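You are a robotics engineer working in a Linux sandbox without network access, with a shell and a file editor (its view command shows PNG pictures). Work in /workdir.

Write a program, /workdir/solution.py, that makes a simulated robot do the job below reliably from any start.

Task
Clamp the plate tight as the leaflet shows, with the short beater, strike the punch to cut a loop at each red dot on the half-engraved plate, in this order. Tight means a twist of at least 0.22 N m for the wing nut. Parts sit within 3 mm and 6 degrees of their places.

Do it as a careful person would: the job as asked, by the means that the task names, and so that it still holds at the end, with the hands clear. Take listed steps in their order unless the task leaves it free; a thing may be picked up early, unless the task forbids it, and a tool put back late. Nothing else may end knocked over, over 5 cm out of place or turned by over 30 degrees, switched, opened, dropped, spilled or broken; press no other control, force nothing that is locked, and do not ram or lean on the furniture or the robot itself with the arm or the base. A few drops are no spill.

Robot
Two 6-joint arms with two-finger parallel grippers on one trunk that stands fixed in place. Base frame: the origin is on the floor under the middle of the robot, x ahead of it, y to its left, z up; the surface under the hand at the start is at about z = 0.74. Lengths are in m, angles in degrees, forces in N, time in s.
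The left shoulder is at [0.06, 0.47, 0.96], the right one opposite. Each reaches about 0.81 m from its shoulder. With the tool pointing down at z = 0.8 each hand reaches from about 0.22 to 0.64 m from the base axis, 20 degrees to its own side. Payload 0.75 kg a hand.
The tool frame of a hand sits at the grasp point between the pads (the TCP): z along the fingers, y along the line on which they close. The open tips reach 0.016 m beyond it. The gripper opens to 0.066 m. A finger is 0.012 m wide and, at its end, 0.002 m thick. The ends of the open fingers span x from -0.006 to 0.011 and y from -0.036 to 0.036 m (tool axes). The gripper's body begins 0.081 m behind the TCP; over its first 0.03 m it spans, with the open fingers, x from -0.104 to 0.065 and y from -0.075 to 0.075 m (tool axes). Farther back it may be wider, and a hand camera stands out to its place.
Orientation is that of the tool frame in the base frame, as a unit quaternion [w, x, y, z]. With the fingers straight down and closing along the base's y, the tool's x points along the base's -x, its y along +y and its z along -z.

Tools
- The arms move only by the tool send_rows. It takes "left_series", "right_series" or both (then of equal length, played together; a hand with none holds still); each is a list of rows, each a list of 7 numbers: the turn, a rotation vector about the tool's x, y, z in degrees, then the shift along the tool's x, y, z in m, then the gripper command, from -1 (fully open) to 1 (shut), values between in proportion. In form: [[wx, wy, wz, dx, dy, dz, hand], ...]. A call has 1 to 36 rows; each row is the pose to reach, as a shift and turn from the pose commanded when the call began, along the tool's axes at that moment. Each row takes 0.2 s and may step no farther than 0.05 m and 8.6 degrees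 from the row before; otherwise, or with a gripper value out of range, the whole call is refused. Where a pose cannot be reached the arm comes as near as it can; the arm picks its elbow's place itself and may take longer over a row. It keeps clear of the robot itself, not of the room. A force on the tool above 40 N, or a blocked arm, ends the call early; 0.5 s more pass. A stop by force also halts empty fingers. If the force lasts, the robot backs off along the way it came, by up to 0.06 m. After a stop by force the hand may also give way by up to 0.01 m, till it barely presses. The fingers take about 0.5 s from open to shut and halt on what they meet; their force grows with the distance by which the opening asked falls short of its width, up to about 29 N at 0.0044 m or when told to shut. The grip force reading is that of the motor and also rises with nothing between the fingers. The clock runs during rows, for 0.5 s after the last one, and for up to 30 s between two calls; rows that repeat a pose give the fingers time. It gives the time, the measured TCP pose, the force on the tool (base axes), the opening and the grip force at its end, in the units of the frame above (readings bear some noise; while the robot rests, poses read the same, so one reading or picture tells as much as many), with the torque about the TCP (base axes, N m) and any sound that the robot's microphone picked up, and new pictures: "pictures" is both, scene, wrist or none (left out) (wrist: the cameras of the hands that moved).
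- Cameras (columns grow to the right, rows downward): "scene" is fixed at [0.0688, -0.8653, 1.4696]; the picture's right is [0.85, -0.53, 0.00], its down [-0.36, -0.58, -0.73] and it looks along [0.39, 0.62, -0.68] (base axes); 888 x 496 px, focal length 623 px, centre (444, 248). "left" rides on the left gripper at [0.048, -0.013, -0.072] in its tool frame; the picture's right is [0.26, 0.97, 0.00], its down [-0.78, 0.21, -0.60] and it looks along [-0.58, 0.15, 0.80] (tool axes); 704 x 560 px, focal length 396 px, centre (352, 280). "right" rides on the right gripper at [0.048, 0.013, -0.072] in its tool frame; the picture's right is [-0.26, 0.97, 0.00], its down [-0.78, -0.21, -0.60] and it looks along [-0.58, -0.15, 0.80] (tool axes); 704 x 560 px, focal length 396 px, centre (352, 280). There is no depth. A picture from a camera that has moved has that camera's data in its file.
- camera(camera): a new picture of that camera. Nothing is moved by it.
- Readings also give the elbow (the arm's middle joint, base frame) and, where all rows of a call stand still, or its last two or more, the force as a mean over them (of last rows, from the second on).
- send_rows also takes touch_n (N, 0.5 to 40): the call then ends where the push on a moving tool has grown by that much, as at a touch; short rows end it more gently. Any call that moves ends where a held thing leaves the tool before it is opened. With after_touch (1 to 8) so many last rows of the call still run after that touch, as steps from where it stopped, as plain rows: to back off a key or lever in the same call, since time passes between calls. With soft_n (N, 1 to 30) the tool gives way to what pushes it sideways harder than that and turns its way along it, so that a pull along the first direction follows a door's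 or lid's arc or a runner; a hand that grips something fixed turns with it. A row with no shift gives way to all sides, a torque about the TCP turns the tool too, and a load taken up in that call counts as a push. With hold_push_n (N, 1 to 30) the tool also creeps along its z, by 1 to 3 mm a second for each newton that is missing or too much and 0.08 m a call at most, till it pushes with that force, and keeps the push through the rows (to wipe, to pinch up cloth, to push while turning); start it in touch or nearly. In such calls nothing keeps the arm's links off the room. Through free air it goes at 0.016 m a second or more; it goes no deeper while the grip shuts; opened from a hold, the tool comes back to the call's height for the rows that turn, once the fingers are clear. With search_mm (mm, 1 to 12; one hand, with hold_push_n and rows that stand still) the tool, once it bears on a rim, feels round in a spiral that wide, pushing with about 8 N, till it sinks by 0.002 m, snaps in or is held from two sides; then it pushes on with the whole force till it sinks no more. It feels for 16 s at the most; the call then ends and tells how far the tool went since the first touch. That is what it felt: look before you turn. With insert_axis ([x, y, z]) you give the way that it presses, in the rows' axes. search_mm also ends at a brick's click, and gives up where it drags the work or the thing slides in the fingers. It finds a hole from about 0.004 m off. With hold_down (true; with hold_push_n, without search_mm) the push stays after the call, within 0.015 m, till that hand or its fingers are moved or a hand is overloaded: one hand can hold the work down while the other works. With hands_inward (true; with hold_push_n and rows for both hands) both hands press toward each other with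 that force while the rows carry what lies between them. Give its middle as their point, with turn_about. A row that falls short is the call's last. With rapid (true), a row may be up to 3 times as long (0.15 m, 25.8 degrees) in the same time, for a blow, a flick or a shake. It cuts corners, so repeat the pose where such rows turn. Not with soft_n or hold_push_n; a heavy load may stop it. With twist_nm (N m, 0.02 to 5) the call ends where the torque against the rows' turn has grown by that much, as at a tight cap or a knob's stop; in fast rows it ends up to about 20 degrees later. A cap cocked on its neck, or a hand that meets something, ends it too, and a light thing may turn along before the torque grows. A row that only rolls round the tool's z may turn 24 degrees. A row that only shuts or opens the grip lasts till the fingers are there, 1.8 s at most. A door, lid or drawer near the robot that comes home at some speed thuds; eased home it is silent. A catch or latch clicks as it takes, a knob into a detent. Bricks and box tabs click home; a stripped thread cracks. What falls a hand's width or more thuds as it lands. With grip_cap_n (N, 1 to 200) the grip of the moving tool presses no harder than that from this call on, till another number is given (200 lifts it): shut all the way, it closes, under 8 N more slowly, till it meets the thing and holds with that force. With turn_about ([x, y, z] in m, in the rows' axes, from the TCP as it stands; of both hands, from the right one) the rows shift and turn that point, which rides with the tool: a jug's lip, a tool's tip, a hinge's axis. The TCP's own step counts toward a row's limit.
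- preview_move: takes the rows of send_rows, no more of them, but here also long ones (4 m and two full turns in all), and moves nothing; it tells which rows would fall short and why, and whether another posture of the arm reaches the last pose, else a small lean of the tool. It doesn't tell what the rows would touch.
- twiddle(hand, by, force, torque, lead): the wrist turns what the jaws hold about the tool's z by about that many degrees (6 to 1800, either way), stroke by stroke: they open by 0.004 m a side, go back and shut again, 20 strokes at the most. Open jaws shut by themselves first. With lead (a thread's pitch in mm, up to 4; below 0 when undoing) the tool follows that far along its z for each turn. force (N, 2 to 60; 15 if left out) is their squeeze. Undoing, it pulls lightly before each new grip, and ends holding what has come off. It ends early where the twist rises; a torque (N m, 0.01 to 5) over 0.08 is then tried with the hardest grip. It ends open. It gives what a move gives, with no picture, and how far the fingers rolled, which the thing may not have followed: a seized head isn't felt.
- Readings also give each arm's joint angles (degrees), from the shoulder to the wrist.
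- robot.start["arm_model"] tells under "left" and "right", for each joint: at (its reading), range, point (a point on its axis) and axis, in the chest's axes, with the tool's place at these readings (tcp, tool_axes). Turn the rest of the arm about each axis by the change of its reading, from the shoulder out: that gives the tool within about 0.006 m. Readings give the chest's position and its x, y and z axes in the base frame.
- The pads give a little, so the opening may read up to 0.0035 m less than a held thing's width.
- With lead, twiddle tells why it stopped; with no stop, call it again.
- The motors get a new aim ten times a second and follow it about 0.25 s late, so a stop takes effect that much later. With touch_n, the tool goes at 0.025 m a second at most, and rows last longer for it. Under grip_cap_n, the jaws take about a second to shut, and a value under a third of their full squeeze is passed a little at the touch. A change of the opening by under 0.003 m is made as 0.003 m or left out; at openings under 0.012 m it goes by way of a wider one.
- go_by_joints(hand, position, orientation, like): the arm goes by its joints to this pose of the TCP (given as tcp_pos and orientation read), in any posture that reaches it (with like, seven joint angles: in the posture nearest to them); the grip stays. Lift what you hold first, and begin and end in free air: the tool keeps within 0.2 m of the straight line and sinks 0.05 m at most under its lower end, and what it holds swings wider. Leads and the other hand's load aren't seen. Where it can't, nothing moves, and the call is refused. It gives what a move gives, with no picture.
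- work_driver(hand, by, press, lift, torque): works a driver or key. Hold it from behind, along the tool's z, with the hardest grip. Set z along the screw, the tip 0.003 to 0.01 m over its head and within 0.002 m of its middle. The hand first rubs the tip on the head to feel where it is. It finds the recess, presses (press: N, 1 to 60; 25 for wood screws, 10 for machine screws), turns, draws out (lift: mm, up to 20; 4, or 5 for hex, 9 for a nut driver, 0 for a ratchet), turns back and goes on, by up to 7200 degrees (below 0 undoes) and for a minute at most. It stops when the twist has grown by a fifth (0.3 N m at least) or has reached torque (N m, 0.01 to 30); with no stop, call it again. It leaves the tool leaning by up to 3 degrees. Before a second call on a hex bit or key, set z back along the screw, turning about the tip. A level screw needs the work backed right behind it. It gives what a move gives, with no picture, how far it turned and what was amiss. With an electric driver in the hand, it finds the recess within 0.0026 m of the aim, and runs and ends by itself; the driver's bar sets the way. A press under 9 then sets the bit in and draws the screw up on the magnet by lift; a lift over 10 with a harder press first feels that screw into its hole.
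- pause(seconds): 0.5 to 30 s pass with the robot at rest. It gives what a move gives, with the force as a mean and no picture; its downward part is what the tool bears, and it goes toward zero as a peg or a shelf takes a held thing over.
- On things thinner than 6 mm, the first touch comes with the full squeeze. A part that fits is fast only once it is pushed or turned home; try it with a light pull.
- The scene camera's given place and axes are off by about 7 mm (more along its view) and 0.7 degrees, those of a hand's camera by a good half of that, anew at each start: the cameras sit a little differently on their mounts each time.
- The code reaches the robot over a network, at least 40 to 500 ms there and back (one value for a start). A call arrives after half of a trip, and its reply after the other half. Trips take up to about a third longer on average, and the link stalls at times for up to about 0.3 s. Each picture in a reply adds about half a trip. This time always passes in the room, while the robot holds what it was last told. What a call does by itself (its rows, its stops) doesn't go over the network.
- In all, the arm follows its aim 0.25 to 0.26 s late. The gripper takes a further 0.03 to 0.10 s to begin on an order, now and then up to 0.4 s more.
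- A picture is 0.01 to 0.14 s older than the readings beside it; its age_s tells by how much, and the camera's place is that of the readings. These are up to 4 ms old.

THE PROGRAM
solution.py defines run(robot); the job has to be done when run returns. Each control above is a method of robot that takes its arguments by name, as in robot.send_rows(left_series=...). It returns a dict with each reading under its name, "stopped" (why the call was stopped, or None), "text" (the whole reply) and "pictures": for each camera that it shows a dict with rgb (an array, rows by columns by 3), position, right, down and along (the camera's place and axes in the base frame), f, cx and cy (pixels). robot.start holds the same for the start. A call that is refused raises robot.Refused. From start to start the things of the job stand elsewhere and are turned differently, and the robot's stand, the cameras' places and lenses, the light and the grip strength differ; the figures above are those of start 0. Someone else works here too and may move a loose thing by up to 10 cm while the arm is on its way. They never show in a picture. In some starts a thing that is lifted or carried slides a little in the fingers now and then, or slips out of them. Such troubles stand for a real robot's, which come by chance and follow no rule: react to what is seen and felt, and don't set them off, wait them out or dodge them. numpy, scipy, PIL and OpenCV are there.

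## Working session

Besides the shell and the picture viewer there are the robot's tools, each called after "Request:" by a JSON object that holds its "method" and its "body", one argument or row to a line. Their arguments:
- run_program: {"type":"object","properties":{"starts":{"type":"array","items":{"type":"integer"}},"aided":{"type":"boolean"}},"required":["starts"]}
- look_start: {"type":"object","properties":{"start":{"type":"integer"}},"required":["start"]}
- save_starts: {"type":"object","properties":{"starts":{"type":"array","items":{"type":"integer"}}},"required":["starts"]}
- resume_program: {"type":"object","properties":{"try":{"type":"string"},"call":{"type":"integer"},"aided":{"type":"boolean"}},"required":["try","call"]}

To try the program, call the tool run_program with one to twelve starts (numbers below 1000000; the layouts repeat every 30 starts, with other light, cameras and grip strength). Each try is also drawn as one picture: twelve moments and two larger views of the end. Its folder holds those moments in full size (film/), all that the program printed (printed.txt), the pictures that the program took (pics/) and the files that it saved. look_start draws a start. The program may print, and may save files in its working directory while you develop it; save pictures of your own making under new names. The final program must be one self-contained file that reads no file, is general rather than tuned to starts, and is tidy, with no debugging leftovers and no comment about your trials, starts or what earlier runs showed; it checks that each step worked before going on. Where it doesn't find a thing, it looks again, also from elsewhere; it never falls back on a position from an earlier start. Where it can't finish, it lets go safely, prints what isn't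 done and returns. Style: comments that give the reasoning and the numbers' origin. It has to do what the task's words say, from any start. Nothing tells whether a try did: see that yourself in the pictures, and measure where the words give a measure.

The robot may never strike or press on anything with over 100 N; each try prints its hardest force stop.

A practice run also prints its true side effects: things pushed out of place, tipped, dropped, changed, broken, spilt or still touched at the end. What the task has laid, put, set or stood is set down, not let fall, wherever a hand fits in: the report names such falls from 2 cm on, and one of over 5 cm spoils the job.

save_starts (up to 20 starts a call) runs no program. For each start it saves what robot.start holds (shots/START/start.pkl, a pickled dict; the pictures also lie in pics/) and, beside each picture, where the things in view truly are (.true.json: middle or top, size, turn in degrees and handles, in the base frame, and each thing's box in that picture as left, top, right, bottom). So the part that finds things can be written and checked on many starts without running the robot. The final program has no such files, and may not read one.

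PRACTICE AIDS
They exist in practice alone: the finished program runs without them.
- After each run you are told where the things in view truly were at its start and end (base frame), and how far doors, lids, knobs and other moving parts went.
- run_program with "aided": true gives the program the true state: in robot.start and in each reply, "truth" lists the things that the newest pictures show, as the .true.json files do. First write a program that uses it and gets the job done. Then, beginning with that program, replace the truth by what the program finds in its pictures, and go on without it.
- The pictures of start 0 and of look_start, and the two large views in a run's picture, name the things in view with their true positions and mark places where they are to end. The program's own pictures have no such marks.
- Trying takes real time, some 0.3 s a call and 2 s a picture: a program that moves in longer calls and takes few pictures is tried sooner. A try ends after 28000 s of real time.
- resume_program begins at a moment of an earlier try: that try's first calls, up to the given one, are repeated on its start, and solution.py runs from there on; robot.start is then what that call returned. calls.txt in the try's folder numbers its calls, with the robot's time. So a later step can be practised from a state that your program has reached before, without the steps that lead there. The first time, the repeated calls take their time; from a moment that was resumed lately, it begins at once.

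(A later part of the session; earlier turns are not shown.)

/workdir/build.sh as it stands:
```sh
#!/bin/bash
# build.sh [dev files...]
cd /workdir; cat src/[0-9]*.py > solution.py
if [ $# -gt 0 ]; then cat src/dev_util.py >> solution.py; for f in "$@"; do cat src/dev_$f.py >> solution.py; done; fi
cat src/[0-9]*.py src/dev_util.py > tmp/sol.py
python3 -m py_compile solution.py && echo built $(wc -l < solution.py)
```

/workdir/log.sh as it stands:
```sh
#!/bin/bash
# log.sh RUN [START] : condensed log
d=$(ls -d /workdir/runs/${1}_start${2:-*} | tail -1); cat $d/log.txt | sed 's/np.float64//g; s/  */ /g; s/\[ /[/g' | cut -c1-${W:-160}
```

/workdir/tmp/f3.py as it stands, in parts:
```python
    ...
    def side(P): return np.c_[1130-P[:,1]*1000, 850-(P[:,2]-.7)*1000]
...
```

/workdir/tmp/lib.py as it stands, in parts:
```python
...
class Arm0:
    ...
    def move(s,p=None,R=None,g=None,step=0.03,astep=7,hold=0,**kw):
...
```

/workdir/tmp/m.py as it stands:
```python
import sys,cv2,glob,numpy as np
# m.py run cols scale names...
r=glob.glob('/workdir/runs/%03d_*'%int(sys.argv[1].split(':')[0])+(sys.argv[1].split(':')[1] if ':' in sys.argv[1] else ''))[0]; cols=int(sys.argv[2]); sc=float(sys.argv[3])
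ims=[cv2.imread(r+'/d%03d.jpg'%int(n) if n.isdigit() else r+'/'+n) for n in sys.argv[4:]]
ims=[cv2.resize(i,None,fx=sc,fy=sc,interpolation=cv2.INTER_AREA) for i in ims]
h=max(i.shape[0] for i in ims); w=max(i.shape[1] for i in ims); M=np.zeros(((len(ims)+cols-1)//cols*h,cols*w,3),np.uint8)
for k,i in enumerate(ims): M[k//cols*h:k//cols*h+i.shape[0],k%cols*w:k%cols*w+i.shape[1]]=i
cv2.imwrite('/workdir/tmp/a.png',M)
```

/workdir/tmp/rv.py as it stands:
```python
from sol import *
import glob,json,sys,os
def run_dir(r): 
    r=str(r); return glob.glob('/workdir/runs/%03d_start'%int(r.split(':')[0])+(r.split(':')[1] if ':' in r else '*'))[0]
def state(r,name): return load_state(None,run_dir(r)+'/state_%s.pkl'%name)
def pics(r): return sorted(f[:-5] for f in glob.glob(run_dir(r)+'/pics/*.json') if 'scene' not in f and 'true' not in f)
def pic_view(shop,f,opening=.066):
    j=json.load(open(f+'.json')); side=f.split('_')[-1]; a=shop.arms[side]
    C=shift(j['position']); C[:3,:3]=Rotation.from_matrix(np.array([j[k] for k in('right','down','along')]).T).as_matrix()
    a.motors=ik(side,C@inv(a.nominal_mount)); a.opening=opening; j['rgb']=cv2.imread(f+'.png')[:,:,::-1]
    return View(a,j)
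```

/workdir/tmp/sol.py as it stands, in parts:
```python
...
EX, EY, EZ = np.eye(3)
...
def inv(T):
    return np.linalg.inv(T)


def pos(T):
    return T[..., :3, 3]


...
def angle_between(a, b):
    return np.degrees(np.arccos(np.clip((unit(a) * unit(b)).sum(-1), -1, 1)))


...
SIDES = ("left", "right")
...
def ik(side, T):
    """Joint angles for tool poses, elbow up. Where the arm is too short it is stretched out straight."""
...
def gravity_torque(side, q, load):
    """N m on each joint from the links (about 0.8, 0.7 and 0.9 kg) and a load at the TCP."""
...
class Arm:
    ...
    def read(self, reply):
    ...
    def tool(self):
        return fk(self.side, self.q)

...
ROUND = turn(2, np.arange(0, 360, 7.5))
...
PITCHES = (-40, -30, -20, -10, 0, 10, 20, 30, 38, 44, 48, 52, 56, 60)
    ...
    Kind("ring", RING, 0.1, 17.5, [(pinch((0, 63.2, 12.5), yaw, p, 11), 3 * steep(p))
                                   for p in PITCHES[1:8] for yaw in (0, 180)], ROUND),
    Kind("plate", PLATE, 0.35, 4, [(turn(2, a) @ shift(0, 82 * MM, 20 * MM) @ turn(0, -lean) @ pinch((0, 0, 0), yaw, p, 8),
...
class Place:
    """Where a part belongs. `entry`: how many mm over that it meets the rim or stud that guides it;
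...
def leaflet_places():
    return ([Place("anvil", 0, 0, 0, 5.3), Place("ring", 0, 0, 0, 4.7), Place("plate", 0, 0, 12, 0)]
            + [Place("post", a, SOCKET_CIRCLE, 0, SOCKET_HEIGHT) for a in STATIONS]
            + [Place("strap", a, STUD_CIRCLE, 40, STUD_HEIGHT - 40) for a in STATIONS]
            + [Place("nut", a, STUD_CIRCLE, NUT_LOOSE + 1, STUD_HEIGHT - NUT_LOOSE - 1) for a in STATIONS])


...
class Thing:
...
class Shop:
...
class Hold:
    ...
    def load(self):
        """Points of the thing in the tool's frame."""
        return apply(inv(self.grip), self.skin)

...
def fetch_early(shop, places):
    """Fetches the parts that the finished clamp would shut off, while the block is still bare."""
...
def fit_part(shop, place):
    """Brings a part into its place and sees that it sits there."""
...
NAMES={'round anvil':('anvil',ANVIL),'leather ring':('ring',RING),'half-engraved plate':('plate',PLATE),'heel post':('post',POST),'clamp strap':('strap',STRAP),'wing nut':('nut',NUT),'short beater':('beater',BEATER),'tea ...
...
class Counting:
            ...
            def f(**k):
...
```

```bash
cd /workdir; cat src/55_search.py
```

```text
# ----------------------------------------------------------------------------------------------
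# Finding things. Views are laid onto one level chart; there a coloured thing shows as its
# footprint and a metal one as the circle of its top. Each likely spot is then put to the test
# by fitting the thing's shape to the views.
# ----------------------------------------------------------------------------------------------

def worktop(block):
    """Corners of the table up to the leaflet's back; the block is screwed down on its middle line."""
    return pos(block)[:2] + np.array([[-0.22, -0.615], [0.38, 0.615]])


def resting(shape, T=np.eye(4)):
    """The turn T, with the shape's middle over the origin and its lowest point at height zero."""
    T = shift(-apply(T, shape.middle[None])[0]) @ T
    return shift(0, 0, -apply(T, shape.corners)[:, 2].min()) @ T


class Look:
    """How a sort of thing is recognised.

    `colour`: its redness and yellowness over the table's, and their spread (none for bare metal);
    `period`: the turn after which it looks the same; `rests`: the ways it lies on a level top.
    """

    def __init__(self, count, shape, colour, period, *rests):
        self.count, self.shape, self.colour, self.period = count, shape, colour, period
        self.rests = [resting(shape, T) for T in rests or [np.eye(4)]]


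LOOKS = {
    "stand": Look(1, STAND, (0.15, 0.26, 0.06), 0),
    "ring": Look(1, RING, (0.41, 0.36, 0.08), 0),
    "plate": Look(1, PLATE, None, 360),
    "beater": Look(1, BEATER, (0.26, 0.05, 0.09), 360),
    "strap": Look(3, STRAP, (-0.41, -0.43, 0.16), 180),
    "nut": Look(3, NUT, (0.18, 0.55, 0.16), 360, turn(0, 110), np.eye(4)),
    "anvil": Look(1, ANVIL, None, 0),
    "post": Look(3, POST, None, 0),
}


def correlate(values, kernel):
    return cv2.filter2D(values.astype(np.float32), -1, kernel.astype(np.float32), borderType=cv2.BORDER_CONSTANT)


def footprint(shape, T, cell):
    """A kernel that is positive under a shape and negative in a strip round it, each part summing to one."""
    n = int((shape.radius + 12 * MM) / cell)
    x, y = np.mgrid[-n:n + 1, -n:n + 1] * cell
    under = sum(solid.roof(T, x, y) for solid in shape.solids) > 0
    if shape.hollow and not shape.hollow[1]:
        under &= np.hypot(x, y) > shape.hollow[0] * MM
    away = cv2.distanceTransform((~under).astype(np.uint8), cv2.DIST_L2, 3) * cell
    strip = (away > 4 * MM) & (away < 12 * MM)
    return under / under.sum() - 0.7 * strip / strip.sum()


def mosaic(chart, views, others, measure):
    """The mean over the views of some measure of their features, with zero where none sees the chart."""
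    total, weight = 0, 0.01
    for view in views:
        F, seen = chart.lay(view, others)
        if seen.any():
            total, weight = total + measure(F - view.arm.table_colour) * seen, weight + seen
    return total / weight + np.zeros(chart.points.shape[:2])


def edge_directions(F):
    """Edges as complex numbers of twice their normal's angle, so that either contrast adds up."""
    F = cv2.GaussianBlur(F, (0, 0), 0.7) * [1, 2, 1.5]
    g = np.gradient(F, axis=0) + 1j * np.gradient(F, axis=1)
    return (g ** 2).sum(-1) / ((abs(g) ** 2).sum(-1) + 0.035 ** 2)


def likely_spots(views, look, rest, area, level, others):
    """Poses where a thing may lie in one way, the likeliest first."""
    height, margin = apply(rest, look.shape.corners)[:, 2].max(), np.array([[-0.02], [0.02]])
    if look.colour:
        chart = Chart(*area + margin, level + 0.7 * height, 2 * MM)
        like = mosaic(chart, views, others,
                      lambda F: np.exp(-0.5 * ((F[..., 1:] - look.colour[:2]) ** 2).sum(-1) / look.colour[2] ** 2))
        yaws = np.arange(0, look.period, 10) if look.period else [0]
        scores = np.array([correlate(like, footprint(look.shape, turn(2, yaw) @ rest, chart.cell)) for yaw in yaws])
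    else:
        chart, yaws = Chart(*area + margin, level + height - 0.5 * MM, 1.25 * MM), [0]
        edges = mosaic(chart, views, others, edge_directions)
        n = int(look.shape.radius / chart.cell) + 3
        x, y = np.mgrid[-n:n + 1, -n:n + 1] * chart.cell
        ring = np.exp(-0.5 * ((np.hypot(x, y) - look.shape.corners[:, 0].max()) / MM) ** 2)
        kernel = ring / ring.sum() * np.exp(2j * np.arctan2(y, x))
        scores = 1.5 * (correlate(edges.real, kernel.real) + correlate(edges.imag, kernel.imag))[None]
    score = scores.max(0) * ((chart.points[..., :2] > area[0]) & (chart.points[..., :2] < area[1])).all(-1)
    while score.max() > 0.12:
        at = np.unravel_index(np.argmax(score), score.shape)
        spot = chart.points[at]
        yield shift(spot[0], spot[1], level) @ turn(2, yaws[scores[:, at[0], at[1]].argmax()]) @ rest, score.max()
        score[np.linalg.norm(chart.points - spot, axis=-1) < min(look.shape.radius, 0.04)] = 0


def clearest(views, shape, T, others, count=3):
    """The few views that show most of a thing."""
    def worth(view):
        points = apply(T, shape.corners[::len(shape.corners) // 24 + 1])
        shown = (view.inside(view.project(points), 4) & ~view.hidden(points, others)).mean()
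        return max(shown - 0.3, 0) / np.linalg.norm(pos(view.camera) - points.mean(0))
    worths = np.array([worth(view) for view in views])
    return [views[k] for k in np.argsort(-worths)[:count] if worths[k] > 0]


def dots_heading(views, T):
    """The turn of a plate about its middle that brings its three dots onto the reddest spots."""
    turns = np.arange(0, 360, 2.0)
    points = apply(T @ turn(2, turns), DOTS).reshape(-1, 3)
    score = np.zeros(len(turns))
    for view in views:
        uv = view.project(points)
        red = cv2.dilate(features(view.image)[..., 1] - view.arm.table_colour[1], np.ones((7, 7)))
        score += (np.clip(sample(red, uv) - 0.35, -0.1, 0.3) * (view.inside(uv) & ~view.hidden(points))).reshape(-1, 3).sum(1)
    return turns[np.argmax(np.convolve(np.r_[score[-1], score, score[0]], np.ones(3), "valid"))], score.max()


def examine(views, name, guess, others):
    """The best fit of a thing near a guessed pose."""
    look = LOOKS[name]
    views = clearest(views, look.shape, guess, others)
    if not views:
        return Fit(guess, 0.0, 0, None)
    prior = freedom([8, 8, 1.5], [0.5, 0.5, 15 if look.period else 0.01])
    reach = 7 * MM * views[0].f / np.linalg.norm(pos(views[0].camera) - pos(guess))
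    reaches = np.round(np.geomspace(reach, 3, 5))
    middle = apply(guess, look.shape.middle[None])[0]
    if name == "plate":
        guess = fit_shape(views, look.shape, guess, prior, reaches, others).pose
        heading_, seen = dots_heading(views, guess)
        guess = guess @ turn(2, heading_)
        if seen < 0.3:
            return Fit(guess, 0.0, 0, None)
    elif name in ("nut", "beater"):
        # Their footprints say little about which way round they lie.
        starts = about(middle, turn(2, np.arange(0, 360, 30 if name == "nut" else 180))) @ guess
        guess = max((fit_shape(views[:2], look.shape, T, prior, reaches[::2], others) for T in starts),
                    key=lambda fit: fit.match).pose
    fit = fit_shape(views, look.shape, guess, prior, reaches, others)
    # Far from the block the views disagree by a millimetre or two, so each is judged on its own.
    near = freedom([1.5] * 3, [0.5, 0.5, 2])
    fit.match = np.mean([fit_shape([view], look.shape, fit.pose, near, (5, 3), others).match for view in views])
    return fit


def search(views, name, standing, count, area, level=TABLE):
    """Up to `count` things of one sort that are not among those known to be standing there."""
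    look = LOOKS[name]
    others = [(solid, T) for shape, T in standing for solid in shape.solids
              if apply(T, solid.corners)[:, 2].max() > level + 2 * MM]
    found = []
    for rest in look.rests:
        tried = 0
        for guess, score in likely_spots(views, look, rest, area, level, others):
            middle = apply(guess, look.shape.middle[None])[0]
            core = np.array([middle, [*middle[:2], level + 6 * MM]])
            if any(solid.depth(apply(inv(T), core)).min() < 4 * MM for solid, T in others):
                continue
            found.append(examine(views, name, guess, others))
            found[-1].score = score
            tried += 1
            if tried >= count + (8 if name == "post" else 2):
                break
    best = []
    for fit in sorted(found, key=lambda fit: -fit.match - 0.4 * fit.score):
        middle = pos(fit.pose @ shift(look.shape.middle))
        if fit.match > 0.3 and all(np.linalg.norm(middle - pos(f.pose @ shift(look.shape.middle))) > 0.016 for f in best):
            best.append(fit)
    return best[:count]


def table_colour(views, block):
    """The table's features as one camera shows them; most of what is round the block is table."""
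    chart = Chart(*worktop(block), TABLE, 0.01)
    beside = np.linalg.norm(chart.points - pos(block), axis=-1) > BLOCK.radius + 0.02
    return np.median(np.concatenate([F[seen & beside] for F, seen in map(chart.lay, views)]), 0)


def spot_leaflet(views, block):
    """The leaflet, which leans on a stand behind the block, by its white lower edge."""
    chart = Chart(pos(block)[:2] + (0.1, -0.42), pos(block)[:2] + (0.38, 0.42), TABLE + 4 * MM, 2 * MM)
    white = mosaic(chart, views, [(solid, block) for solid in BLOCK.solids],
                   lambda F: np.clip(F[..., 0] / 0.45, 0, 1) * (abs(F[..., 1] + 0.03) < 0.1) - 0.5)
    cells = np.stack(np.broadcast_arrays(*np.mgrid[-125:126, -125:126], 0), -1) * 2.0
    yaws, scores = np.arange(-24, 24.1, 1.5), []
    for yaw in yaws:
        x, y = np.moveaxis(cells @ turn(2, yaw)[:3, :3], -1, 0)[:2]
        kernel = (abs(x) < 20) * (abs(y) < 240) * np.where((x > 0) & (abs(y) < 210), 1, -1)
        scores.append(correlate(white, kernel / abs(kernel).sum()))
    k = np.argmax(np.max(scores, (1, 2)))
    return shift(*chart.peak(scores[k])[:2], TABLE) @ turn(2, yaws[k]) if scores[k].max() > 0.1 else None
```

```bash
cd /workdir; python3 - <<'E'
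s=open('src/60_plan.py').read()
s=s.replace("for p in PITCHES[1:8] for yaw in (0, 180)], ROUND),","for p in PITCHES[1:] for yaw in (0, 180)], ROUND),")
open('src/60_plan.py','w').write(s)
E
./build.sh r
cat > tmp/seq.py <<'E'
import sol,sys,time
from sol import *
L=pickle.load(open('layouts.pkl','rb'))
SH={n:s for n,s in NAMES.values()}
def make(k):
    B=L[k]['block']; P=L[k]['parts']; shop=Shop.__new__(Shop); shop.in_the_way=[]; shop.waiting=None; shop.rng=np.random.default_rng(k)
    shop.calibration=SimpleNamespace(block=B); shop.arms={s:SimpleNamespace(side=s,hold=None) for s in SIDES}
    shop.things=[Thing(m,SH[m],U.copy()) for m,U in P]
    return shop
OUT=[]
def take(shop,thing,move,*a):
    thing.pose=move.start
    Ta,Tb=move.start@move.grip,move.end@move.grip
    g=max(gravity_torque(move.side,ik(move.side,T),move.kind.mass)[1] for T in (Ta,Tb))
    OUT.append('%s%s%s%.0f(%d,%d%s)'%(thing.name[:2],'' if move.kind.exact else '~',move.side[0].upper() if move.settle is None else '>',move.cost,angle_between(Ta[:3,2],-EZ),angle_between(Tb[:3,2],-EZ),' g%.1f'%g if g>10.3 else ''))
    return SimpleNamespace(thing=thing,arm=None,kind=move.kind,shop=shop)
def set_down(hold,pose,settle=np.eye(4)): hold.thing.pose=settle@pose
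sol.take=take; sol.set_down=set_down; sol.insert=lambda *a:None; sol.dbg=lambda *a:None
sol.inspect=lambda shop,arm,thing,play: inv(shop.block)@thing.pose
sol.Place.met_by=lambda s,p:True
if __name__=='__main__':
  for k in map(int,sys.argv[1:]):
    shop=make(k); OUT.clear(); t0=time.time(); places=leaflet_places()
    try:
        sol.fetch_early(shop,places); OUT.append('|')
        for p in places: sol.fit_part(shop,p)
    except Failed as e: OUT.append('FAILED '+str(e))
    print(k,'%ds'%(time.time()-t0),len(OUT)-1,' '.join(OUT),flush=True)
E
cd tmp; export OMP_NUM_THREADS=1 OPENBLAS_NUM_THREADS=1; (timeout 550 python3 seq.py 3 27 > s1.txt 2>&1 &  timeout 550 python3 seq.py 0 13 > s2.txt 2>&1; wait); cat s1.txt s2.txt
```

```text
built 2704
3 119s 15 nu~>3(30,30) nu~>6(30,30 g10.7) | an>0(10,10 g10.8) anR0(10,10 g10.9) riL4(44,44 g11.1) plR1(12,12 g12.4) poR2(38,38 g10.7) poR1(20,20 g10.6) poR0(0,0) stR1(20,20 g10.6) stR1(10,10) stR1(0,0) nuR3(40,70) nuR2(40,70) nuR3(15,94)
27 105s 15 po>6(48,48 g11.2) | anL0(10,10 g11.2) riL0(0,0) plL0(12,12 g11.1) poL4(44,44 g10.9) poL3(30,30 g11.0) poR0(0,0) st>0(0,0) stL2(38,38 g10.3) st>0(0,0) stL1(10,10 g10.4) stR1(10,10) nuR3(45,65) nuR3(35,75) nuR4(25,85)
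0 88s 15 st~>7(38,38 g10.7) st~>2(20,20 g10.3) | anL1(30,30 g11.8) riL1(20,20 g10.7) plL0(12,12 g11.3) poR2(30,30 g10.7) poR1(20,20 g10.5) poR0(0,0) stR1(20,20 g10.4) stR1(10,10) stR1(10,10) nuR3(35,75) nuR3(30,80) nu>1(5,5) nuR2(35,75)
13 131s 17 nu~>9(52,52 g10.5) | anL0(10,10 g11.1) riL0(0,0) plL0(12,12 g11.0) poL3(38,38 g10.8) po>0(20,20) poL1(30,30 g10.8) poR0(10,10) st>0(0,0) stL2(38,38 g10.3) st>0(0,0) stL3(30,30 g10.6) stR1(10,10) nuR3(45,65) nuR5(15,94) nu>1(5,5) nuR2(40,70)
```

```bash
cd /workdir; ls runs/044_start97 | grep -v '^d[0-9]' | head -40; sed -n 100,104p runs/044_start97/calls.txt | cut -c1-400; grep -h "TROUBLE\|GIVE UP" runs/044_start*/log.txt | sed 's/^\[[0-9]* [0-9]*s\] //' | sed 's/[0-9.]*//g' | sort | uniq -c | sort -rn | cut -c1-200
```

```text
calls.txt
film
film.png
log.txt
pics
printed.txt
solution.py
state_cal.pkl
state_fetched.pkl
state_last.pkl
state_p0.pkl
state_p1.pkl
state_p10.pkl
state_p11.pkl
state_p2.pkl
state_p3.pkl
state_p4.pkl
state_p5.pkl
state_p6.pkl
state_p7.pkl
state_p8.pkl
state_p9.pkl
state_tight.pkl
100 225.3 s send_rows
101 226.1 s send_rows
102 227.8 s send_rows
103 229.0 s send_rows
104 230.3 s send_rows
     14 TROUBLE the ring is not in the hand
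      9 TROUBLE stopped in row  (right hand): the force on the tool passed its limit at  N (the readings are from after the stop); the commanded pose is now the measured one
      6 TROUBLE stopped in row  (right hand): the held thing left the tool; the commanded pose is now the measured one
      5 TROUBLE the nut is not in the hand
      3 TROUBLE the strap is not where it was
      3 GIVE UP stopped in row  (right hand): the force on the tool passed its limit at  N (the readings are from after the stop); the commanded pose is now the measured one
      2 GIVE UP a nut was not found
      1 TROUBLE the plate is not in the hand
      1 TROUBLE the nut is not seen in its place
      1 TROUBLE the anvil is not where it was
      1 GIVE UP the punch does not come to stand on its dot
      1 GIVE UP the nut does not go into its place
      1 GIVE UP no hand can take a strap
      1 GIVE UP no hand can take a nut
      1 GIVE UP a ring does not stay in its place
```

```bash
cd /workdir; for s in 90 92 93 94 97 98 100 103 104 107 113 116; do echo "== $s"; grep -h "TROUBLE\|GIVE UP\|STATE tight\|STATE last\|STATE p11" runs/044_start$s/log.txt | cut -c1-100 | awk '{k=$3" "$4" "$5" "$6" "$7; if(k!=p)print; p=k}'; done
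```

```text
== 90
[293 552s] TROUBLE stopped in row 5 (right hand): the held thing left the tool; the commanded pose i
[404 729s] GIVE UP no hand can take a strap
[404 729s] STATE last at call 404
== 92
[339 628s] TROUBLE stopped in row 1 (right hand): the held thing left the tool; the commanded pose i
[429 820s] GIVE UP a nut was not found
[429 820s] STATE last at call 429
== 93
[57 153s] TROUBLE stopped in row 3 (right hand): the held thing left the tool; the commanded pose is
[152 368s] TROUBLE the ring is not in the hand
[336 1030s] GIVE UP a ring does not stay in its place
[336 1030s] STATE last at call 336
== 94
[55 170s] TROUBLE the anvil is not where it was
[132 318s] TROUBLE stopped in row 5 (right hand): the held thing left the tool; the commanded pose i
[154 366s] TROUBLE the plate is not in the hand
[599 1176s] STATE p11 at call 599
[823 1687s] STATE tight at call 823
[941 1897s] GIVE UP the punch does not come to stand on its dot
[941 1897s] STATE last at call 941
== 97
[442 822s] STATE p11 at call 442
[734 1415s] STATE tight at call 734
[806 1550s] TROUBLE stopped in row 5 (right hand): the force on the tool passed its limit at 40 N (t
[912 1730s] TROUBLE stopped in row 6 (right hand): the force on the tool passed its limit at 40 N (t
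[950 1802s] STATE last at call 950
== 98
[403 808s] TROUBLE the strap is not where it was
[523 1007s] TROUBLE the nut is not in the hand
[582 1109s] STATE p11 at call 582
[966 1791s] STATE tight at call 966
[1012 1881s] TROUBLE stopped in row 6 (right hand): the force on the tool passed its limit at 40 N (
[1016 1887s] GIVE UP stopped in row 4 (right hand): the force on the tool passed its limit at 40 N (
[1016 1887s] STATE last at call 1016
== 100
[478 881s] STATE p11 at call 478
[666 1330s] TROUBLE stopped in row 5 (right hand): the held thing left the tool; the commanded pose 
[860 1580s] TROUBLE stopped in row 13 (right hand): the force on the tool passed its limit at 40 N (
[889 1614s] TROUBLE stopped in row 1 (right hand): the force on the tool passed its limit at 40 N (t
[936 1671s] STATE tight at call 936
[1030 1840s] TROUBLE stopped in row 5 (right hand): the force on the tool passed its limit at 40 N (
[1086 1919s] TROUBLE stopped in row 4 (right hand): the force on the tool passed its limit at 40 N (
[1090 1925s] GIVE UP stopped in row 5 (right hand): the force on the tool passed its limit at 40 N (
[1090 1925s] STATE last at call 1090
== 103
[476 938s] GIVE UP no hand can take a nut
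[476 938s] STATE last at call 476
== 104
[451 880s] TROUBLE the nut is not seen in its place
[540 1053s] GIVE UP a nut was not found
[540 1053s] STATE last at call 540
== 107
[296 618s] TROUBLE the strap is not where it was
[411 835s] TROUBLE the nut is not in the hand
[464 941s] STATE p11 at call 464
[699 1462s] STATE tight at call 699
[829 1723s] STATE last at call 829
== 113
[480 870s] TROUBLE the nut is not in the hand
[631 1129s] STATE p11 at call 631
[1346 2127s] STATE tight at call 1346
[1382 2202s] TROUBLE stopped in row 5 (right hand): the force on the tool passed its limit at 40 N (
[1386 2208s] GIVE UP stopped in row 4 (right hand): the force on the tool passed its limit at 40 N (
[1386 2208s] STATE last at call 1386
== 116
[82 227s] TROUBLE the nut is not in the hand
[265 623s] TROUBLE the strap is not where it was
[628 1297s] GIVE UP the nut does not go into its place
[628 1297s] STATE last at call 628
```

```bash
cd /workdir; W=200 ./log.sh 044 94 | awk -F'[][ ]' '$2>=823' | grep -v "line_up\|TEXT\|lower" | head -60
```

```text
[823 1687s] see nut m0.85/81 [107.87 1.13 52.81] 114.1 #89
[823 1687s] STATE tight at call 823
[826 1698s] stand stand m0.97/89 [0.07 -0.5 -1.25] #90
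[828 1708s] take punch m0.75/203 [0.2 -0.9 -1.3] #91
[833 1717s] at [0.12 2.67 1.18] [-2.04 1.59 -8.78]
[834 1718s] width 0.0095
[838 1732s] take beater m0.99/190 [-0.4 -0.2 -0.4] #92
[848 1751s] at [0.59 -0.6 -0.4 ] [0.97 3.27 0.09]
[849 1752s] width 0.0471
[850 1754s] aside 0.0374 [24.31 23.34 97.72 44.56 45.59 -84.43]
[852 1762s] punch m0.81/112 [-13.11 -2.3 12.33 -2.67 13.79 -1.14] #93
[860 1774s] watch m0.89/74 m0.75/52 [0.31 -0.1 -0.43] [-6.21 2.13 -1.95 0.9 -0.41 0.06] #94
[860 1774s] tip m0.20/40 [-1.76 0.96 0. ] 0.8755 [0.04 0.83 -3.81] [-1.2 5.1 3.8] [0. 0. 0.] [-48.6 20. 78.9] y-152.0 t17 #95
[866 1782s] watch m0.89/74 m0.72/53 [0.52 -0.28 -0.37] [-8.97 1.36 -1.58 0.76 -1.04 -0.47] #96
[866 1782s] tip m0.14/43 [0.08 1.33 -0. ] 1.408 [-0.39 2.08 -4.24] [-2. 6.2 4.8] [0. 0. 0.] [-50.6 21. 77.9] y-152.0 t18 #97
[875 1795s] watch m0.86/73 m0.65/54 [0.56 -0.47 -0.46] [-9.72 1.1 -1.37 0.55 -1.25 -0.63] #98
[875 1795s] tip m0.09/44 [-2.36 -0.12 0. ] 1.001 [-0.47 0.37 -4.11] [-1.9 3.4 4.5] [0. 0. 0.] [-48.6 19. 77.9] y-152.0 t17 #99
[884 1810s] watch m0.85/75 m0.67/52 [0.45 -0.39 -0.39] [-9.52 1.45 -1.87 0.35 -0.96 -0.44] #100
[884 1810s] tip m0.13/53 [-3.02 -0.06 -0. ] 4.929 [-0.91 0.92 -5.62] [-1.3 3.7 4.5] [0. 0. 0.] [-54.6 22. 75.9] y-153.0 t23 #101
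[894 1826s] watch m0.89/74 m0.63/49 [0.54 -0.49 -0.2 ] [-9.84 1.17 -1.58 0.28 -1.13 -0.58] #102
[894 1826s] tip m0.16/49 [-1.46 1.61 0. ] 1.732 [-0.3 1.21 -4.7 ] [-2.3 5.9 5. ] [0. 0. 0.] [-50.6 21. 77.9] y-152.0 t20 #103
[902 1838s] watch m0.88/75 m0.73/45 [0.51 -0.37 -0.28] [-9.45 1.1 -1.5 0.18 -1.09 -0.59] #104
[902 1838s] tip m0.16/55 [-0.8 1.7 -0. ] 5.417 [-0.74 2.13 -5.43] [-2.7 6.6 6.1] [0. 0. 0.] [-54.6 23. 76.9] y-153.0 t24 #105
[909 1849s] watch m0.90/71 m0.79/43 [0.84 -0.15 -0.23] [-9.59 0.8 -1.11 0.16 -1.29 -0.75] #106
[909 1849s] tip m0.14/51 [-1.42 0.68 0. ] 2.139 [-0.25 -0.05 -4.77] [-0.8 1.5 3.6] [0. 0. 0.] [-50.6 20. 76.9] y-153.0 t21 #107
[921 1868s] watch m0.85/73 m0.65/43 [0.15 -0.96 0.03] [-9.06 1.06 -1.41 0.11 -1.02 -0.58] #108
[921 1868s] tip m0.12/60 [-3.13 0.25 -0. ] 6.1 [-0.93 1.97 -4.87] [-2.3 7.4 5. ] [0. 0. 0.] [-54.6 23. 76.9] y-153.0 t25 #109
[931 1882s] watch m0.86/74 m0.68/41 [0.57 -0.52 -0.28] [-9.88 1.14 -1.62 0.01 -1.02 -0.57] #110
[931 1882s] tip m0.12/52 [-0.87 0.26 -0. ] 1.755 [0.45 0.88 -4.8 ] [-1.1 3.4 3.4] [0. 0. 0.] [-49.6 20. 76.9] y-153.0 t20 #111
[940 1896s] watch m0.88/74 m0.63/41 [0.52 -0.56 -0.26] [-10.17 0.91 -1.36 -0.03 -1.17 -0.7 ] #112
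[940 1896s] tip m0.07/59 [-2.06 1.12 0. ] 4.708 [-0.84 1.17 -6. ] [0.6 -0.5 3.2] [0. 0. 0.] [-53.6 22. 75.9] y-153.0 t24 #113
[941 1897s] GIVE UP the punch does not come to stand on its dot
[941 1897s] STATE last at call 941
[944 1910s] stand stand m0.67/115 [-3.93 -1.87 0.26] #114
[951 1924s] in stand [-0.05 -0.41 6.37] [-10.5 6.7 13.6]
[959 1943s] held beater m0.76/67 #115
[963 1948s] down 0.9714
```

```bash
cd /workdir; W=170 ./log.sh 044 116 | awk -F'[][ ]' '$2>=480' | grep -v "TEXT" | head -70
```

```text
[486 1066s] line_up 7 0.8928
[486 1066s] align nut m0.95/96 m0.50/16 [0.26 -0.13 -0.85] [-12.51 0.79 23.97] #60
[494 1077s] press 9.072 5.3 [-5.3 -3.1 6.8] [-1.09 2.7 ]
[495 1080s] press 8.767 5.3 [-0.5 -0.3 4.3] [-0.72 3.31]
[496 1083s] press 8.647 5.3 [2.5 2.8 2.9] [-0.15 3.52]
[497 1086s] press 8.439 5.3 [-6.3 -4.3 6.9] [-0.59 3.24]
[509 1106s] line_up 7 1.398
[509 1106s] align nut m0.91/96 m0.74/23 [1.01 0.66 0.01] [-9.91 0.9 25.97] #61
[518 1118s] line_up 7 3.093
[518 1118s] align nut m0.76/95 m1.00/57 [0.89 0.01 -0.01] [-9.56 1.03 25.58] #62
[527 1131s] line_up 7 2.756
[527 1131s] align nut m0.79/96 m1.00/66 [0.82 0.05 -0.23] [-9.43 1.07 25.32] #63
[536 1144s] line_up 7 4.464
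[536 1144s] align nut m0.76/96 m1.00/58 [0.93 0.17 -0.4 ] [-9.41 1.16 25.35] #64
[542 1152s] press 10.06 5.3 [-2.6 -1.4 4.6] [-1.19 3.38]
[543 1155s] press 10.18 5.3 [-4.4 -4. 4.1] [-3.49 5.4 ]
[544 1158s] press 10.12 5.3 [-12.6 -9. 4.5] [-4.7 5.4]
[545 1161s] press 9.576 5.3 [6.2 3.3 4.7] [-1.67 5.19]
[557 1181s] line_up 7 0.5559
[557 1181s] align nut m0.95/99 m0.86/43 [-0.31 -0.09 0.45] [-8.9 1.21 24.68] #65
[562 1188s] line_up 3 0.7615
[562 1188s] align nut m0.81/100 m0.87/69 [-0. 0.12 0.38] [-8.79 1.16 24.57] #66
[571 1201s] line_up 7 1.822
[571 1201s] align nut m0.80/100 m0.86/72 [-0.05 0.22 0.49] [-8.82 1.11 24.67] #67
[580 1214s] line_up 7 2.508
[580 1214s] align nut m0.83/99 m0.88/56 [0.05 0.28 0.37] [-8.67 1.22 24.4 ] #68
[585 1221s] press 8.973 5.3 [-2.9 -3.9 4.1] [-1.94 1.71]
[586 1224s] press 8.805 5.3 [8.4 3.5 2.3] [-3.38 3.76]
[587 1227s] press 8.664 5.3 [-6.4 -4.3 4.6] [-2.26 3.17]
[588 1230s] press 8.744 5.3 [6.3 5.2 3. ] [-1.53 3.78]
[600 1250s] line_up 7 2.397
[600 1250s] align nut m0.91/97 m0.82/34 [0.67 0.17 -0.48] [-7.94 1.23 25.47] #69
[609 1263s] line_up 7 2.597
[609 1263s] align nut m0.77/98 m1.00/68 [0.6 0.15 -0.26] [-7.67 1.24 25.06] #70
[618 1276s] line_up 7 2.025
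[618 1276s] align nut m0.77/97 m1.00/71 [0.61 0.31 -0.3 ] [-7.83 1.17 25.43] #71
[621 1280s] line_up 1 0.4709
[621 1280s] align nut m0.80/97 m0.95/82 [0.54 0.43 -0.51] [-7.81 1.15 25.4 ] #72
[623 1283s] press 8.778 5.3 [5.7 3.5 2.4] [-0.48 0.26]
[624 1286s] press 11.79 5.3 [5.1 4.2 -0.1] [-0.32 2.54]
[625 1289s] press 12.63 5.3 [-5. -3.9 1.7] [-1.65 3.38]
[626 1292s] press 9.312 5.3 [15.4 9.4 2.8] [2.31 -0.01]
[628 1297s] GIVE UP the nut does not go into its place
[628 1297s] STATE last at call 628
[630 1306s] held nut m0.72/99 #73
[638 1318s] line_up 7 0.7455
[646 1330s] down 54.28
[647 1330s] Traceback (most recent call last):
 File "solution.py", line 2589, in run
 try: _run(Counting(robot))
 ~~~~^^^^^^^^^^^^^^^^^
 File "solution.py", line 2467, in run
 let_go(shop, chasing)
 ~~~~~~^^^^^^^^^^^^^^^
 File "solution.py", line 2587, in let_go
 _let(shop,c)
 ~~~~^^^^^^^^
 File "solution.py", line 2445, in let_go
 set_down(arm.hold, arm.hold.origin)
 ~~~~~~~~^^^^^^^^^^^^^^^^^^^^^^^^^^^
 File "solution.py", line 1775, in set_down
 hold.release()
 ~~~~~~~~~~~~^^
 File "solution.py", line 1727, in release
 arm.relax()
 ~~~~~~~~~^^
 File "solution.py", line 749, in relax
 self.send([fk(self.side, self.command_q)])
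 ~~~~~~~~~^^^^^^^^^^^^^^^^^^^^^^^^^^^^^^^^^
 File "solution.py", line 690, in send
```

```bash
cd /workdir; W=170 ./log.sh 044 116 | awk -F'[][ ]' '$2>=430 && $2<490' | grep -v "TEXT" | tail -22; python3 tmp/m.py 44:94 3 0.6 91 93 95; cp tmp/a.png tmp/b.png;  python3 tmp/m.py 44:116 3 0.6 60 64 72; python3 -c "
import cv2,numpy as np
cv2.imwrite('tmp/a.png',np.vstack([cv2.imread('tmp/b.png'),cv2.imread('tmp/a.png')]))"
```

```text
[430 974s] press -0.4408 3.666 [0.8 -0.6 5.7] [0.75 0.48]
[430 974s] seat -0.4408 [0.8 -0.6 5.7]
[434 980s] inspect strap m0.98/122 m0.87/113 [0.35 0.34 0.55 0.77 1.17 0.18] #55
[434 980s] met strap [-0.28 0.28 0.39] 1.219 179.7
[434 980s] STATE p8 at call 434
[434 980s] plan nut right True 3.333 3.333 0 45 65
[436 987s] take nut m0.88/114 [-1.3 -1.1 -0.9] #56
[440 994s] line_up 3 0.8969
[448 1003s] at [0.7 0.23 0.04] [1.21 2.44 4.2 ]
[449 1004s] width 0.0406
[460 1028s] line_up 7 1.856
[460 1028s] align nut m0.94/98 m0.83/41 [-0.29 -0.32 -0.43] [-12.42 0.39 23.9 ] #57
[468 1040s] line_up 6 1.08
[468 1040s] align nut m0.97/95 m0.57/21 [0.12 -0.23 -0.68] [-12.51 0.58 23.99] #58
[477 1053s] line_up 7 1.703
[477 1053s] align nut m0.97/96 m0.61/18 [0.23 -0.19 -0.78] [-12.53 0.7 24.03] #59
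[486 1066s] line_up 7 0.8928
[486 1066s] align nut m0.95/96 m0.50/16 [0.26 -0.13 -0.85] [-12.51 0.79 23.97] #60
```

View /workdir/tmp/a.png

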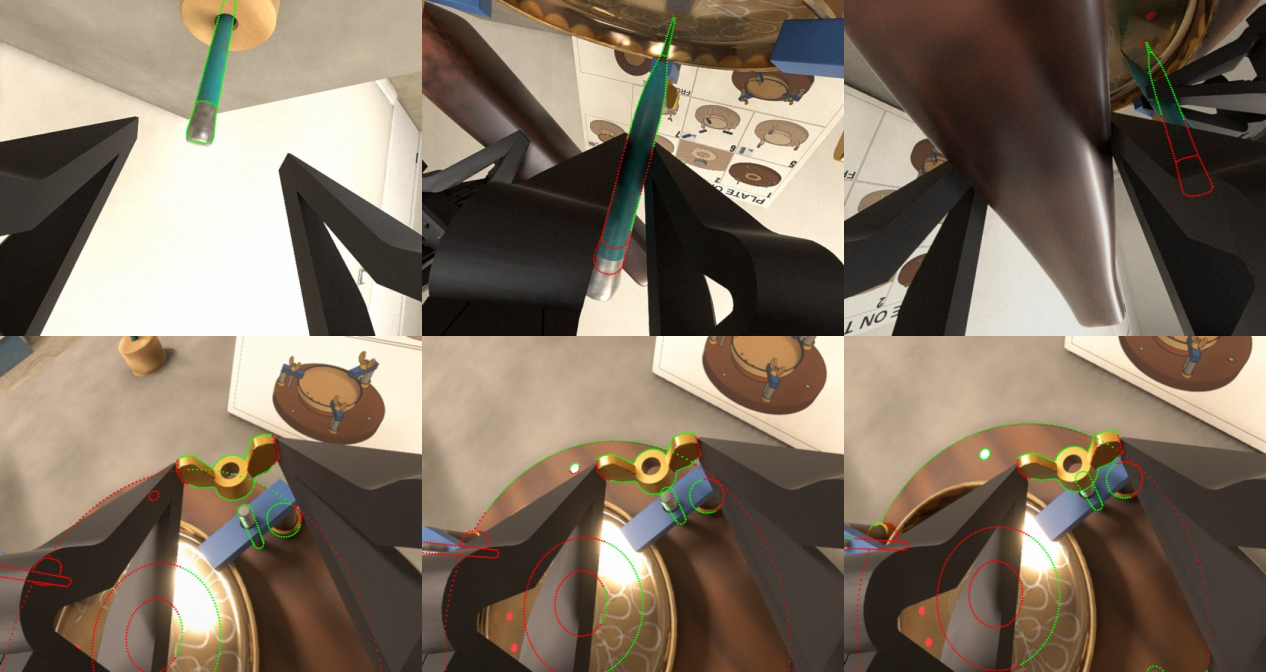

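```bash
cd /workdir; for s in 90 92 93 94 97 98 100 103 104 107 113 116; do python3 - $s <<'E'
import sys,re
s=sys.argv[1]; out=[]; cur=None
for l in open('/workdir/runs/044_start%s/log.txt'%s):
    w=l.split(); 
    if len(w)<3: continue
    t=w[2]
    if t=='plan': cur=[w[3][:2]+w[4][0]+w[-1]+':']; out.append(cur)
    elif cur is None: continue
    elif t=='line_up': lu=(int(w[3]),float(w[4]))
    elif t=='align': cur.append('a' if lu[0]<7 else 'A')
    elif t=='press': cur.append('p' if float(w[3])<float(w[4]) else 'P')
    elif t=='TROUBLE': cur.append('!')
    elif t=='STATE' and w[3]=='p11': cur=None
print(s,' '.join(''.join(c) for c in out if len(c)>1))
E
done; grep -h " punch m\| tip m" runs/044_start{97,100,107}/log.txt | sed 's/  */ /g' | cut -c1-150 | head -30;  grep -h -A3 "take punch" runs/044_start*/log.txt | grep " at " | sed 's/  */ /g'
```

```text
90 anl30:aapp ril20:aaaaPpp pll12:aaaPpp plr12:aapp por30:aaAaPpp por20:aaaapp por0:aaapp str20:! str20:! str20:aaAapppp str10:aaAappp
92 anl30:aap ril20:aaapp pll12:aaap por30:aaPpp por20:aaPpp por10:aaaPpp str30:aaaaPpppp str10:aaaappp str0:aaaapppp nur94:A!
93 anr10:aaaPp!!!!!!!!!!!!!!
94 anl38:! anl38:aaaap ril30:aaaap plr12:! plr12:! plr12:AAp por20:aaPpp por10:aaaPpp por0:aaaaPpp str10:aaaappppp str10:aapppppp str10:aaaaPpppp nur75:AaaaPPPPaaaaPppp nur70:aaaap nur65:Aaappp
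97 anl20:aaapp ril0:aap pll12:aaap por44:aaaaPpp por44:aaaapp por44:aaaPpp str38:aaaPpppp str48:aaaaPpPPpPPppPPPPaaaappppp str10:aaPpppp nur60:aapp nur75:aaaaPPpp nur70:aaaaPpp
98 anl20:aaaapp ril0:aaaaPp pll12:aap pol44:aaPp pol0:aaaPpp por10:aaPpp stl38:aaaapppp stl10:aaaaPpppp str10:! str10:aaaapppp nur75:aaaPp nur65:aapp nur80:! nur70:aaaaPPp
100 anl20:aaaapp ril0:aaaapp pll12:aaaap plr12:aap por44:aaaaPpp pol44:aaaaPpp por38:aaPpp str38:aaaPPpppp stl10:aaaPpppp str0:aaapppp nur65:aaaaPppp nur65:aapp nur90:aaAapp
103 anl10:aaPPPPaaaPPPpp ril0:aapp pll12:aapp pol38:aaaaPPPPaaaPpp pol0:aaPpp por10:aapp stl38:aaPpppp stl20:aaPpppp str10:aaappppp nur75:aaap nur65:aaaapp
104 anl30:aapp ril20:aapp pll12:aaaapp plr12:aap por56:aaaPp pol0:aaaPpp por20:aaPpp str48:aaaaPpppp stl10:aaPpppp str10:aaappppp nur80:aaaaPpp nur70:aapp nur90:aapPp!
107 anl38:aaaaPPPPaaaaPPPPaaaaPPPPaaaPpp ril30:aaaapp pll12:aaaapp por20:aaPpp por0:aapp por20:aapp str10:! str10:aapppp str0:aapppp str0:aaaPpppp nur75:aaaapp nur75:! nur75:aaaPpp nur75:aapp
113 anl20:aaaPpp ril0:aaaaPp pll12:aaapp pll12:aaPPPpp pll12:aaap pol48:aaaappp pol20:aaaPpp por10:aaPpp stl38:AaaaPpppp stl10:aaPpppp str30:aaaPppppp nur60:! nur75:! nur70:aaaPPpp nur65:aaaap nur85:aaaap
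116 anl20:aap ril0:aaaPp pll12:aap pol48:aaaapp pol20:aaPpp por38:aaPpp str0:! stl38:aaaaPppp stl48:aaaPppppp str20:aaaapppp nur65:AaAAPPPPAAAAPPPPAaAAPPPPAAAaPPPP
[739 1434s] take punch m0.82/203 [ 0.1 -0.1 -1. ] #83
[767 1490s] punch m1.00/60 [-2.68 -0.25 -0.15 0.33 0.35 -0.19] #85
[779 1505s] tip m0.76/42 [2.31 1.01 0. ] 0.5602 [ 1.84 -0.14 -1.48] [-2.2 3.4 5.6] [0. 0. 0.] [-41.9 21.7 80.8] y-101.0 t1 #87
[789 1518s] tip m0.64/44 [0.36 0.86 0. ] 0.1161 [0.52 0.67 0.22] [-2.7 5. 6.8] [-0.47 -1.14 -1.48] [-44.9 22.7 80.8] y-101.0 t0 #89
[796 1536s] punch m1.00/61 [-2.92 -0.41 -0.07 0.2 -0.02 -0.07] #91
[805 1548s] tip m0.67/45 [ 0.5 -1.08 0. ] 0.7095 [ 0.63 -0.79 -0.09] [-2.7 7.9 6.8] [-0.31 -1.34 -1.26] [-48.9 -2.3 80.8] y-101.0 t2 #93
[813 1569s] punch m1.00/60 [-2.98 -0.43 -0.05 0.08 -0.14 0. ] #94
[826 1585s] tip m0.69/32 [1.42 0.03 0. ] 0.7263 [ 1.07 -0.57 -0.41] [-1.9 6.5 6. ] [-0.19 -1.05 -1.36] [-47.9 -1.3 80.8] y-101.0 t3 #96
[839 1602s] tip m0.53/32 [0.6 1.23 0. ] 0.7827 [1.04 1.13 0.2 ] [-2.4 5. 5.5] [-0.53 -1.65 -1.77] [-48.9 -1.3 80.8] y-101.0 t3 #98
[846 1623s] punch m0.95/64 [-3.63 -0.56 0.23 0.18 -0.78 0.02] #100
[859 1640s] tip m0.70/57 [ 0.88 -3.51 -0. ] 1.452 [ 0.81 -1.98 0.39] [-1.6 5.1 5.4] [-0.09 -1.74 -1.56] [-43.9 -27.3 80.8] y-102.0 t4 #102
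[871 1655s] tip m0.48/56 [ 1.09 1. -0. ] 0.3647 [ 0.61 0.93 -0.34] [0. 2.3 6.5] [-0.15 -0.22 -1.18] [-43.9 -22.3 80.8] y-102.0 t3 #104
[884 1672s] tip m0.60/57 [0.58 0.18 0. ] 1.197 [0.73 0.47 0.08] [-2.8 5.4 6.5] [-0.63 -0.29 -1.52] [-44.9 -23.3 80.8] y-102.0 t3 #106
[892 1693s] punch m1.00/60 [-3.54 -0.48 -0.02 0.14 -0.6 0.06] #107
[906 1712s] tip m0.59/59 [0.89 0.44 0. ] 1.878 [ 1.14 0.31 -0.43] [-2.4 4.7 4.6] [-0.48 0. -1.44] [-43.9 -22.3 80.8] y-102.0 t4 #109
[941 1690s] take punch m0.85/210 [-1.2 2.3 0.6] #94
[966 1741s] punch m0.74/132 [ 4.73 -0.62 4.98 -0.72 -2.9 -1.32] #96
[978 1756s] tip m0.74/43 [-0.18 -2.15 0. ] 0.6199 [ 1.91 -1.12 -0.35] [-2.2 4.9 7.9] [0. 0. 0.] [-48.5 19.6 80.8] y-151.0 t1 #98
[989 1768s] tip m0.78/46 [0.49 0.06 0. ] 0.9961 [ 0.66 0.07 -0.03] [-0.3 0.9 6.8] [ 2.09 1.03 -0.35] [-48.5 21.6 80.8] y-151.0 t1 #100
[996 1788s] punch m0.74/129 [ 4.77 -0.31 4.88 -0.36 -2.76 -1.59] #102
[1005 1799s] tip m0.74/42 [ 0.73 -1.39 -0. ] 0.1545 [ 1.37 -0.66 -0.7 ] [-1.7 4.4 6.3] [ 2.25 1.04 -0.38] [-52.5 -1.4 80.8] y-150.0 t1 #104
[1015 1811s] tip m0.79/42 [0.64 0.26 0. ] 0.5274 [0.95 0. 0.15] [-3.6 7.7 5.4] [ 2.89 1.77 -1.08] [-52.5 0.6 80.8] y-149.0 t1 #106
[1022 1829s] punch m0.81/128 [ 4.71 -0.15 4.43 -0.18 -2.64 -1.73] #108
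[1029 1838s] tip m0.64/44 [-0.17 -0.83 0. ] 0.8258 [ 0.97 -0.46 -1.14] [-2.5 7.3 4.6] [ 3.2 1.51 -0.93] [-47.5 -23.4 80.8] y-150.0 t3 #110
[1037 1858s] punch m0.87/127 [ 4.67 -0.14 4.29 -0.22 -2.83 -1.72] #111
[1049 1873s] tip m0.61/36 [1.71 0.78 0. ] 0.5682 [ 1.89 0.46 -0.19] [-2.7 9.1 7.3] [ 4.35 1.89 -2.06] [-44.5 -23.5 80.8] y-149.0 t4 #113
[1061 1887s] tip m0.54/37 [ 3.08 2.75 -0. ] 0.674 [ 2.05 2.67 -0.07] [-1.2 3.5 5.6] [ 4.53 1.56 -2.26] [-44.5 -20.5 80.8] y-149.0 t4 #115
[1072 1901s] tip m0.69/35 [-0.62 2.03 0. ] 0.9302 [ 0.76 1.58 -0.2 ] [0.3 0.6 5.9] [ 3.5 1.48 -2.33] [-46.5 -21.4 80.8] y-150.0 t5 #117
[1085 1917s] tip m0.57/35 [0.87 0.33 0. ] 1.274 [0.89 0.05 0.07] [-1.3 7.1 5.1] [ 4.88 1.03 -2.53] [-44.5 -23.5 80.8] y-149.0 t5 #119
[704 1481s] take punch m0.78/237 [ 0.3 -1.3 0.3] #87
[947 1700s] at [-1.39 3.1 1.14] [-1.24 -0.4 -5.57]
[709 1492s] at [ 0.57 -2.19 -0.23] [ 0.78 -0.68 -0.45]
[1355 2146s] at [ 0.92 1.24 -0.33] [-0.72 -1.51 -0.87]
[833 1717s] at [0.12 2.67 1.18] [-2.04 1.59 -8.78]
[750 1451s] at [ 0.34 -1.01 0.25] [1.18 0.08 1.43]
[981 1822s] at [-0.89 -1.86 1.92] [0.87 1.08 0.89]
```

```bash
cd /workdir/tmp; cat > t1.py <<'E'
from rv import *
s=state('44:116','p8'); print(pos(s.block), s.arms['right'].learned)
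for f in pics('44:116')[-19:]:
    v=pic_view(s,f); a=s.arms['right']; print(os.path.basename(f),a.q, (pos(inv(s.block)@a.tool)*1e3).round(1), round(angle_between(a.tool[:3,2],-EZ)))
s=state('44:94','tight'); print(s.arms['left'].learned, s.arms['right'].learned)
for r in (97,98,100,107,113): s=state('44:%d'%r,'tight'); print(r,s.arms['left'].learned.ravel())
E
python3 t1.py
```

```text
[0.51 0.04 0.77] [[-0.06  0.04  0.17  0.09 -0.14 -0.18]
 [ 0.    0.02  0.33 -0.01 -0.02 -0.09]]
485_right [ 44.66  32.87  80.68   6.53  47.67 -17.47] [ -64.  -110.3  100.9] 20
487_right [ 75.7   33.34 109.16 -78.8   37.04 123.1 ] [-213.4  -80.    28.6] 45
503_right [36.32 54.5  53.99 75.8  21.78 97.33] [102.5 -16.9 144. ] 68
513_right [ 37.02  58.36  48.13  58.43  23.59 114.55] [102.3 -10.5 118.9] 63
521_right [ 36.5   58.89  48.44  63.68  24.19 110.33] [103.  -11.7 115.2] 64
530_right [ 36.5   59.18  48.34  64.43  24.18 110.34] [102.9 -11.3 113.2] 64
554_right [ 36.26  56.12  48.03  59.08  26.04 116.52] [103.2 -13.2 146.4] 64
563_right [ 36.64  63.29  35.59  38.69  35.29 136.18] [103.4 -10.7 110.6] 55
572_right [ 36.13  64.95  32.84  39.66  38.4  135.98] [102.1 -11.1 106.1] 55
581_right [ 36.12  65.72  30.6   38.59  39.62 137.04] [103.4  -9.9 109.6] 55
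603_right [ 36.13  61.5   33.15  36.76  39.84 139.21] [103.1 -13.6 141.4] 55
612_right [ 36.45  63.04  38.02  42.14  33.96 132.5 ] [101.2 -12.  101.8] 56
617_right [ 36.47  63.23  38.39  42.68  33.15 131.98] [102.1 -12.1  98.7] 56
627_right [ 36.41  63.42  36.31  41.18  35.33 134.39] [101.6 -10.8 106.5] 55
647_right [ 36.07  60.71  36.58  40.2   36.9  136.47] [102.8 -13.8 135. ] 56
656_right [ 36.61  67.18  26.66  33.14  42.48 143.58] [102.8  -9.7 108.3] 52
666_right [ 36.64  67.64  27.41  33.49  41.81 143.08] [101.9 -10.2  98.4] 52
675_right [ 36.72  68.02  26.09  31.59  43.21 143.7 ] [101.6 -11.4  98.4] 51
686_right [ 78.52  39.98 107.28 -95.45  50.48 144.07] [-199.1  -70.3   29.8] 60
[[-0.02 -0.13 -0.15 -0.02 -0.05 -0.23]
 [ 0.    0.35  0.32  0.08  0.17  0.11]] [[-0.03 -0.8  -0.27  0.2   0.05  0.01]
 [ 0.14 -0.58  0.14  0.8  -0.04 -0.21]]
97 [ 0.    0.1   0.02 -0.14 -0.06  0.22  0.04 -0.08  0.06 -0.01  0.01  0.1 ]
98 [-0.03 -0.48 -0.16 -0.09  0.52  0.07  0.   -0.25 -0.11 -0.26 -0.13  0.13]
100 [-0.04  0.07 -0.11 -0.04 -0.11  0.02  0.04  0.17 -0.02 -0.04 -0.23 -0.04]
107 [-0.01  0.31 -0.43 -0.07 -0.13 -0.06  0.    0.31  0.03 -0.05  0.34  0.08]
113 [-0.02 -0.67 -0.3  -0.23 -0.05  0.16 -0.   -0.18 -0.19 -0.03  0.03  0.34]
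```

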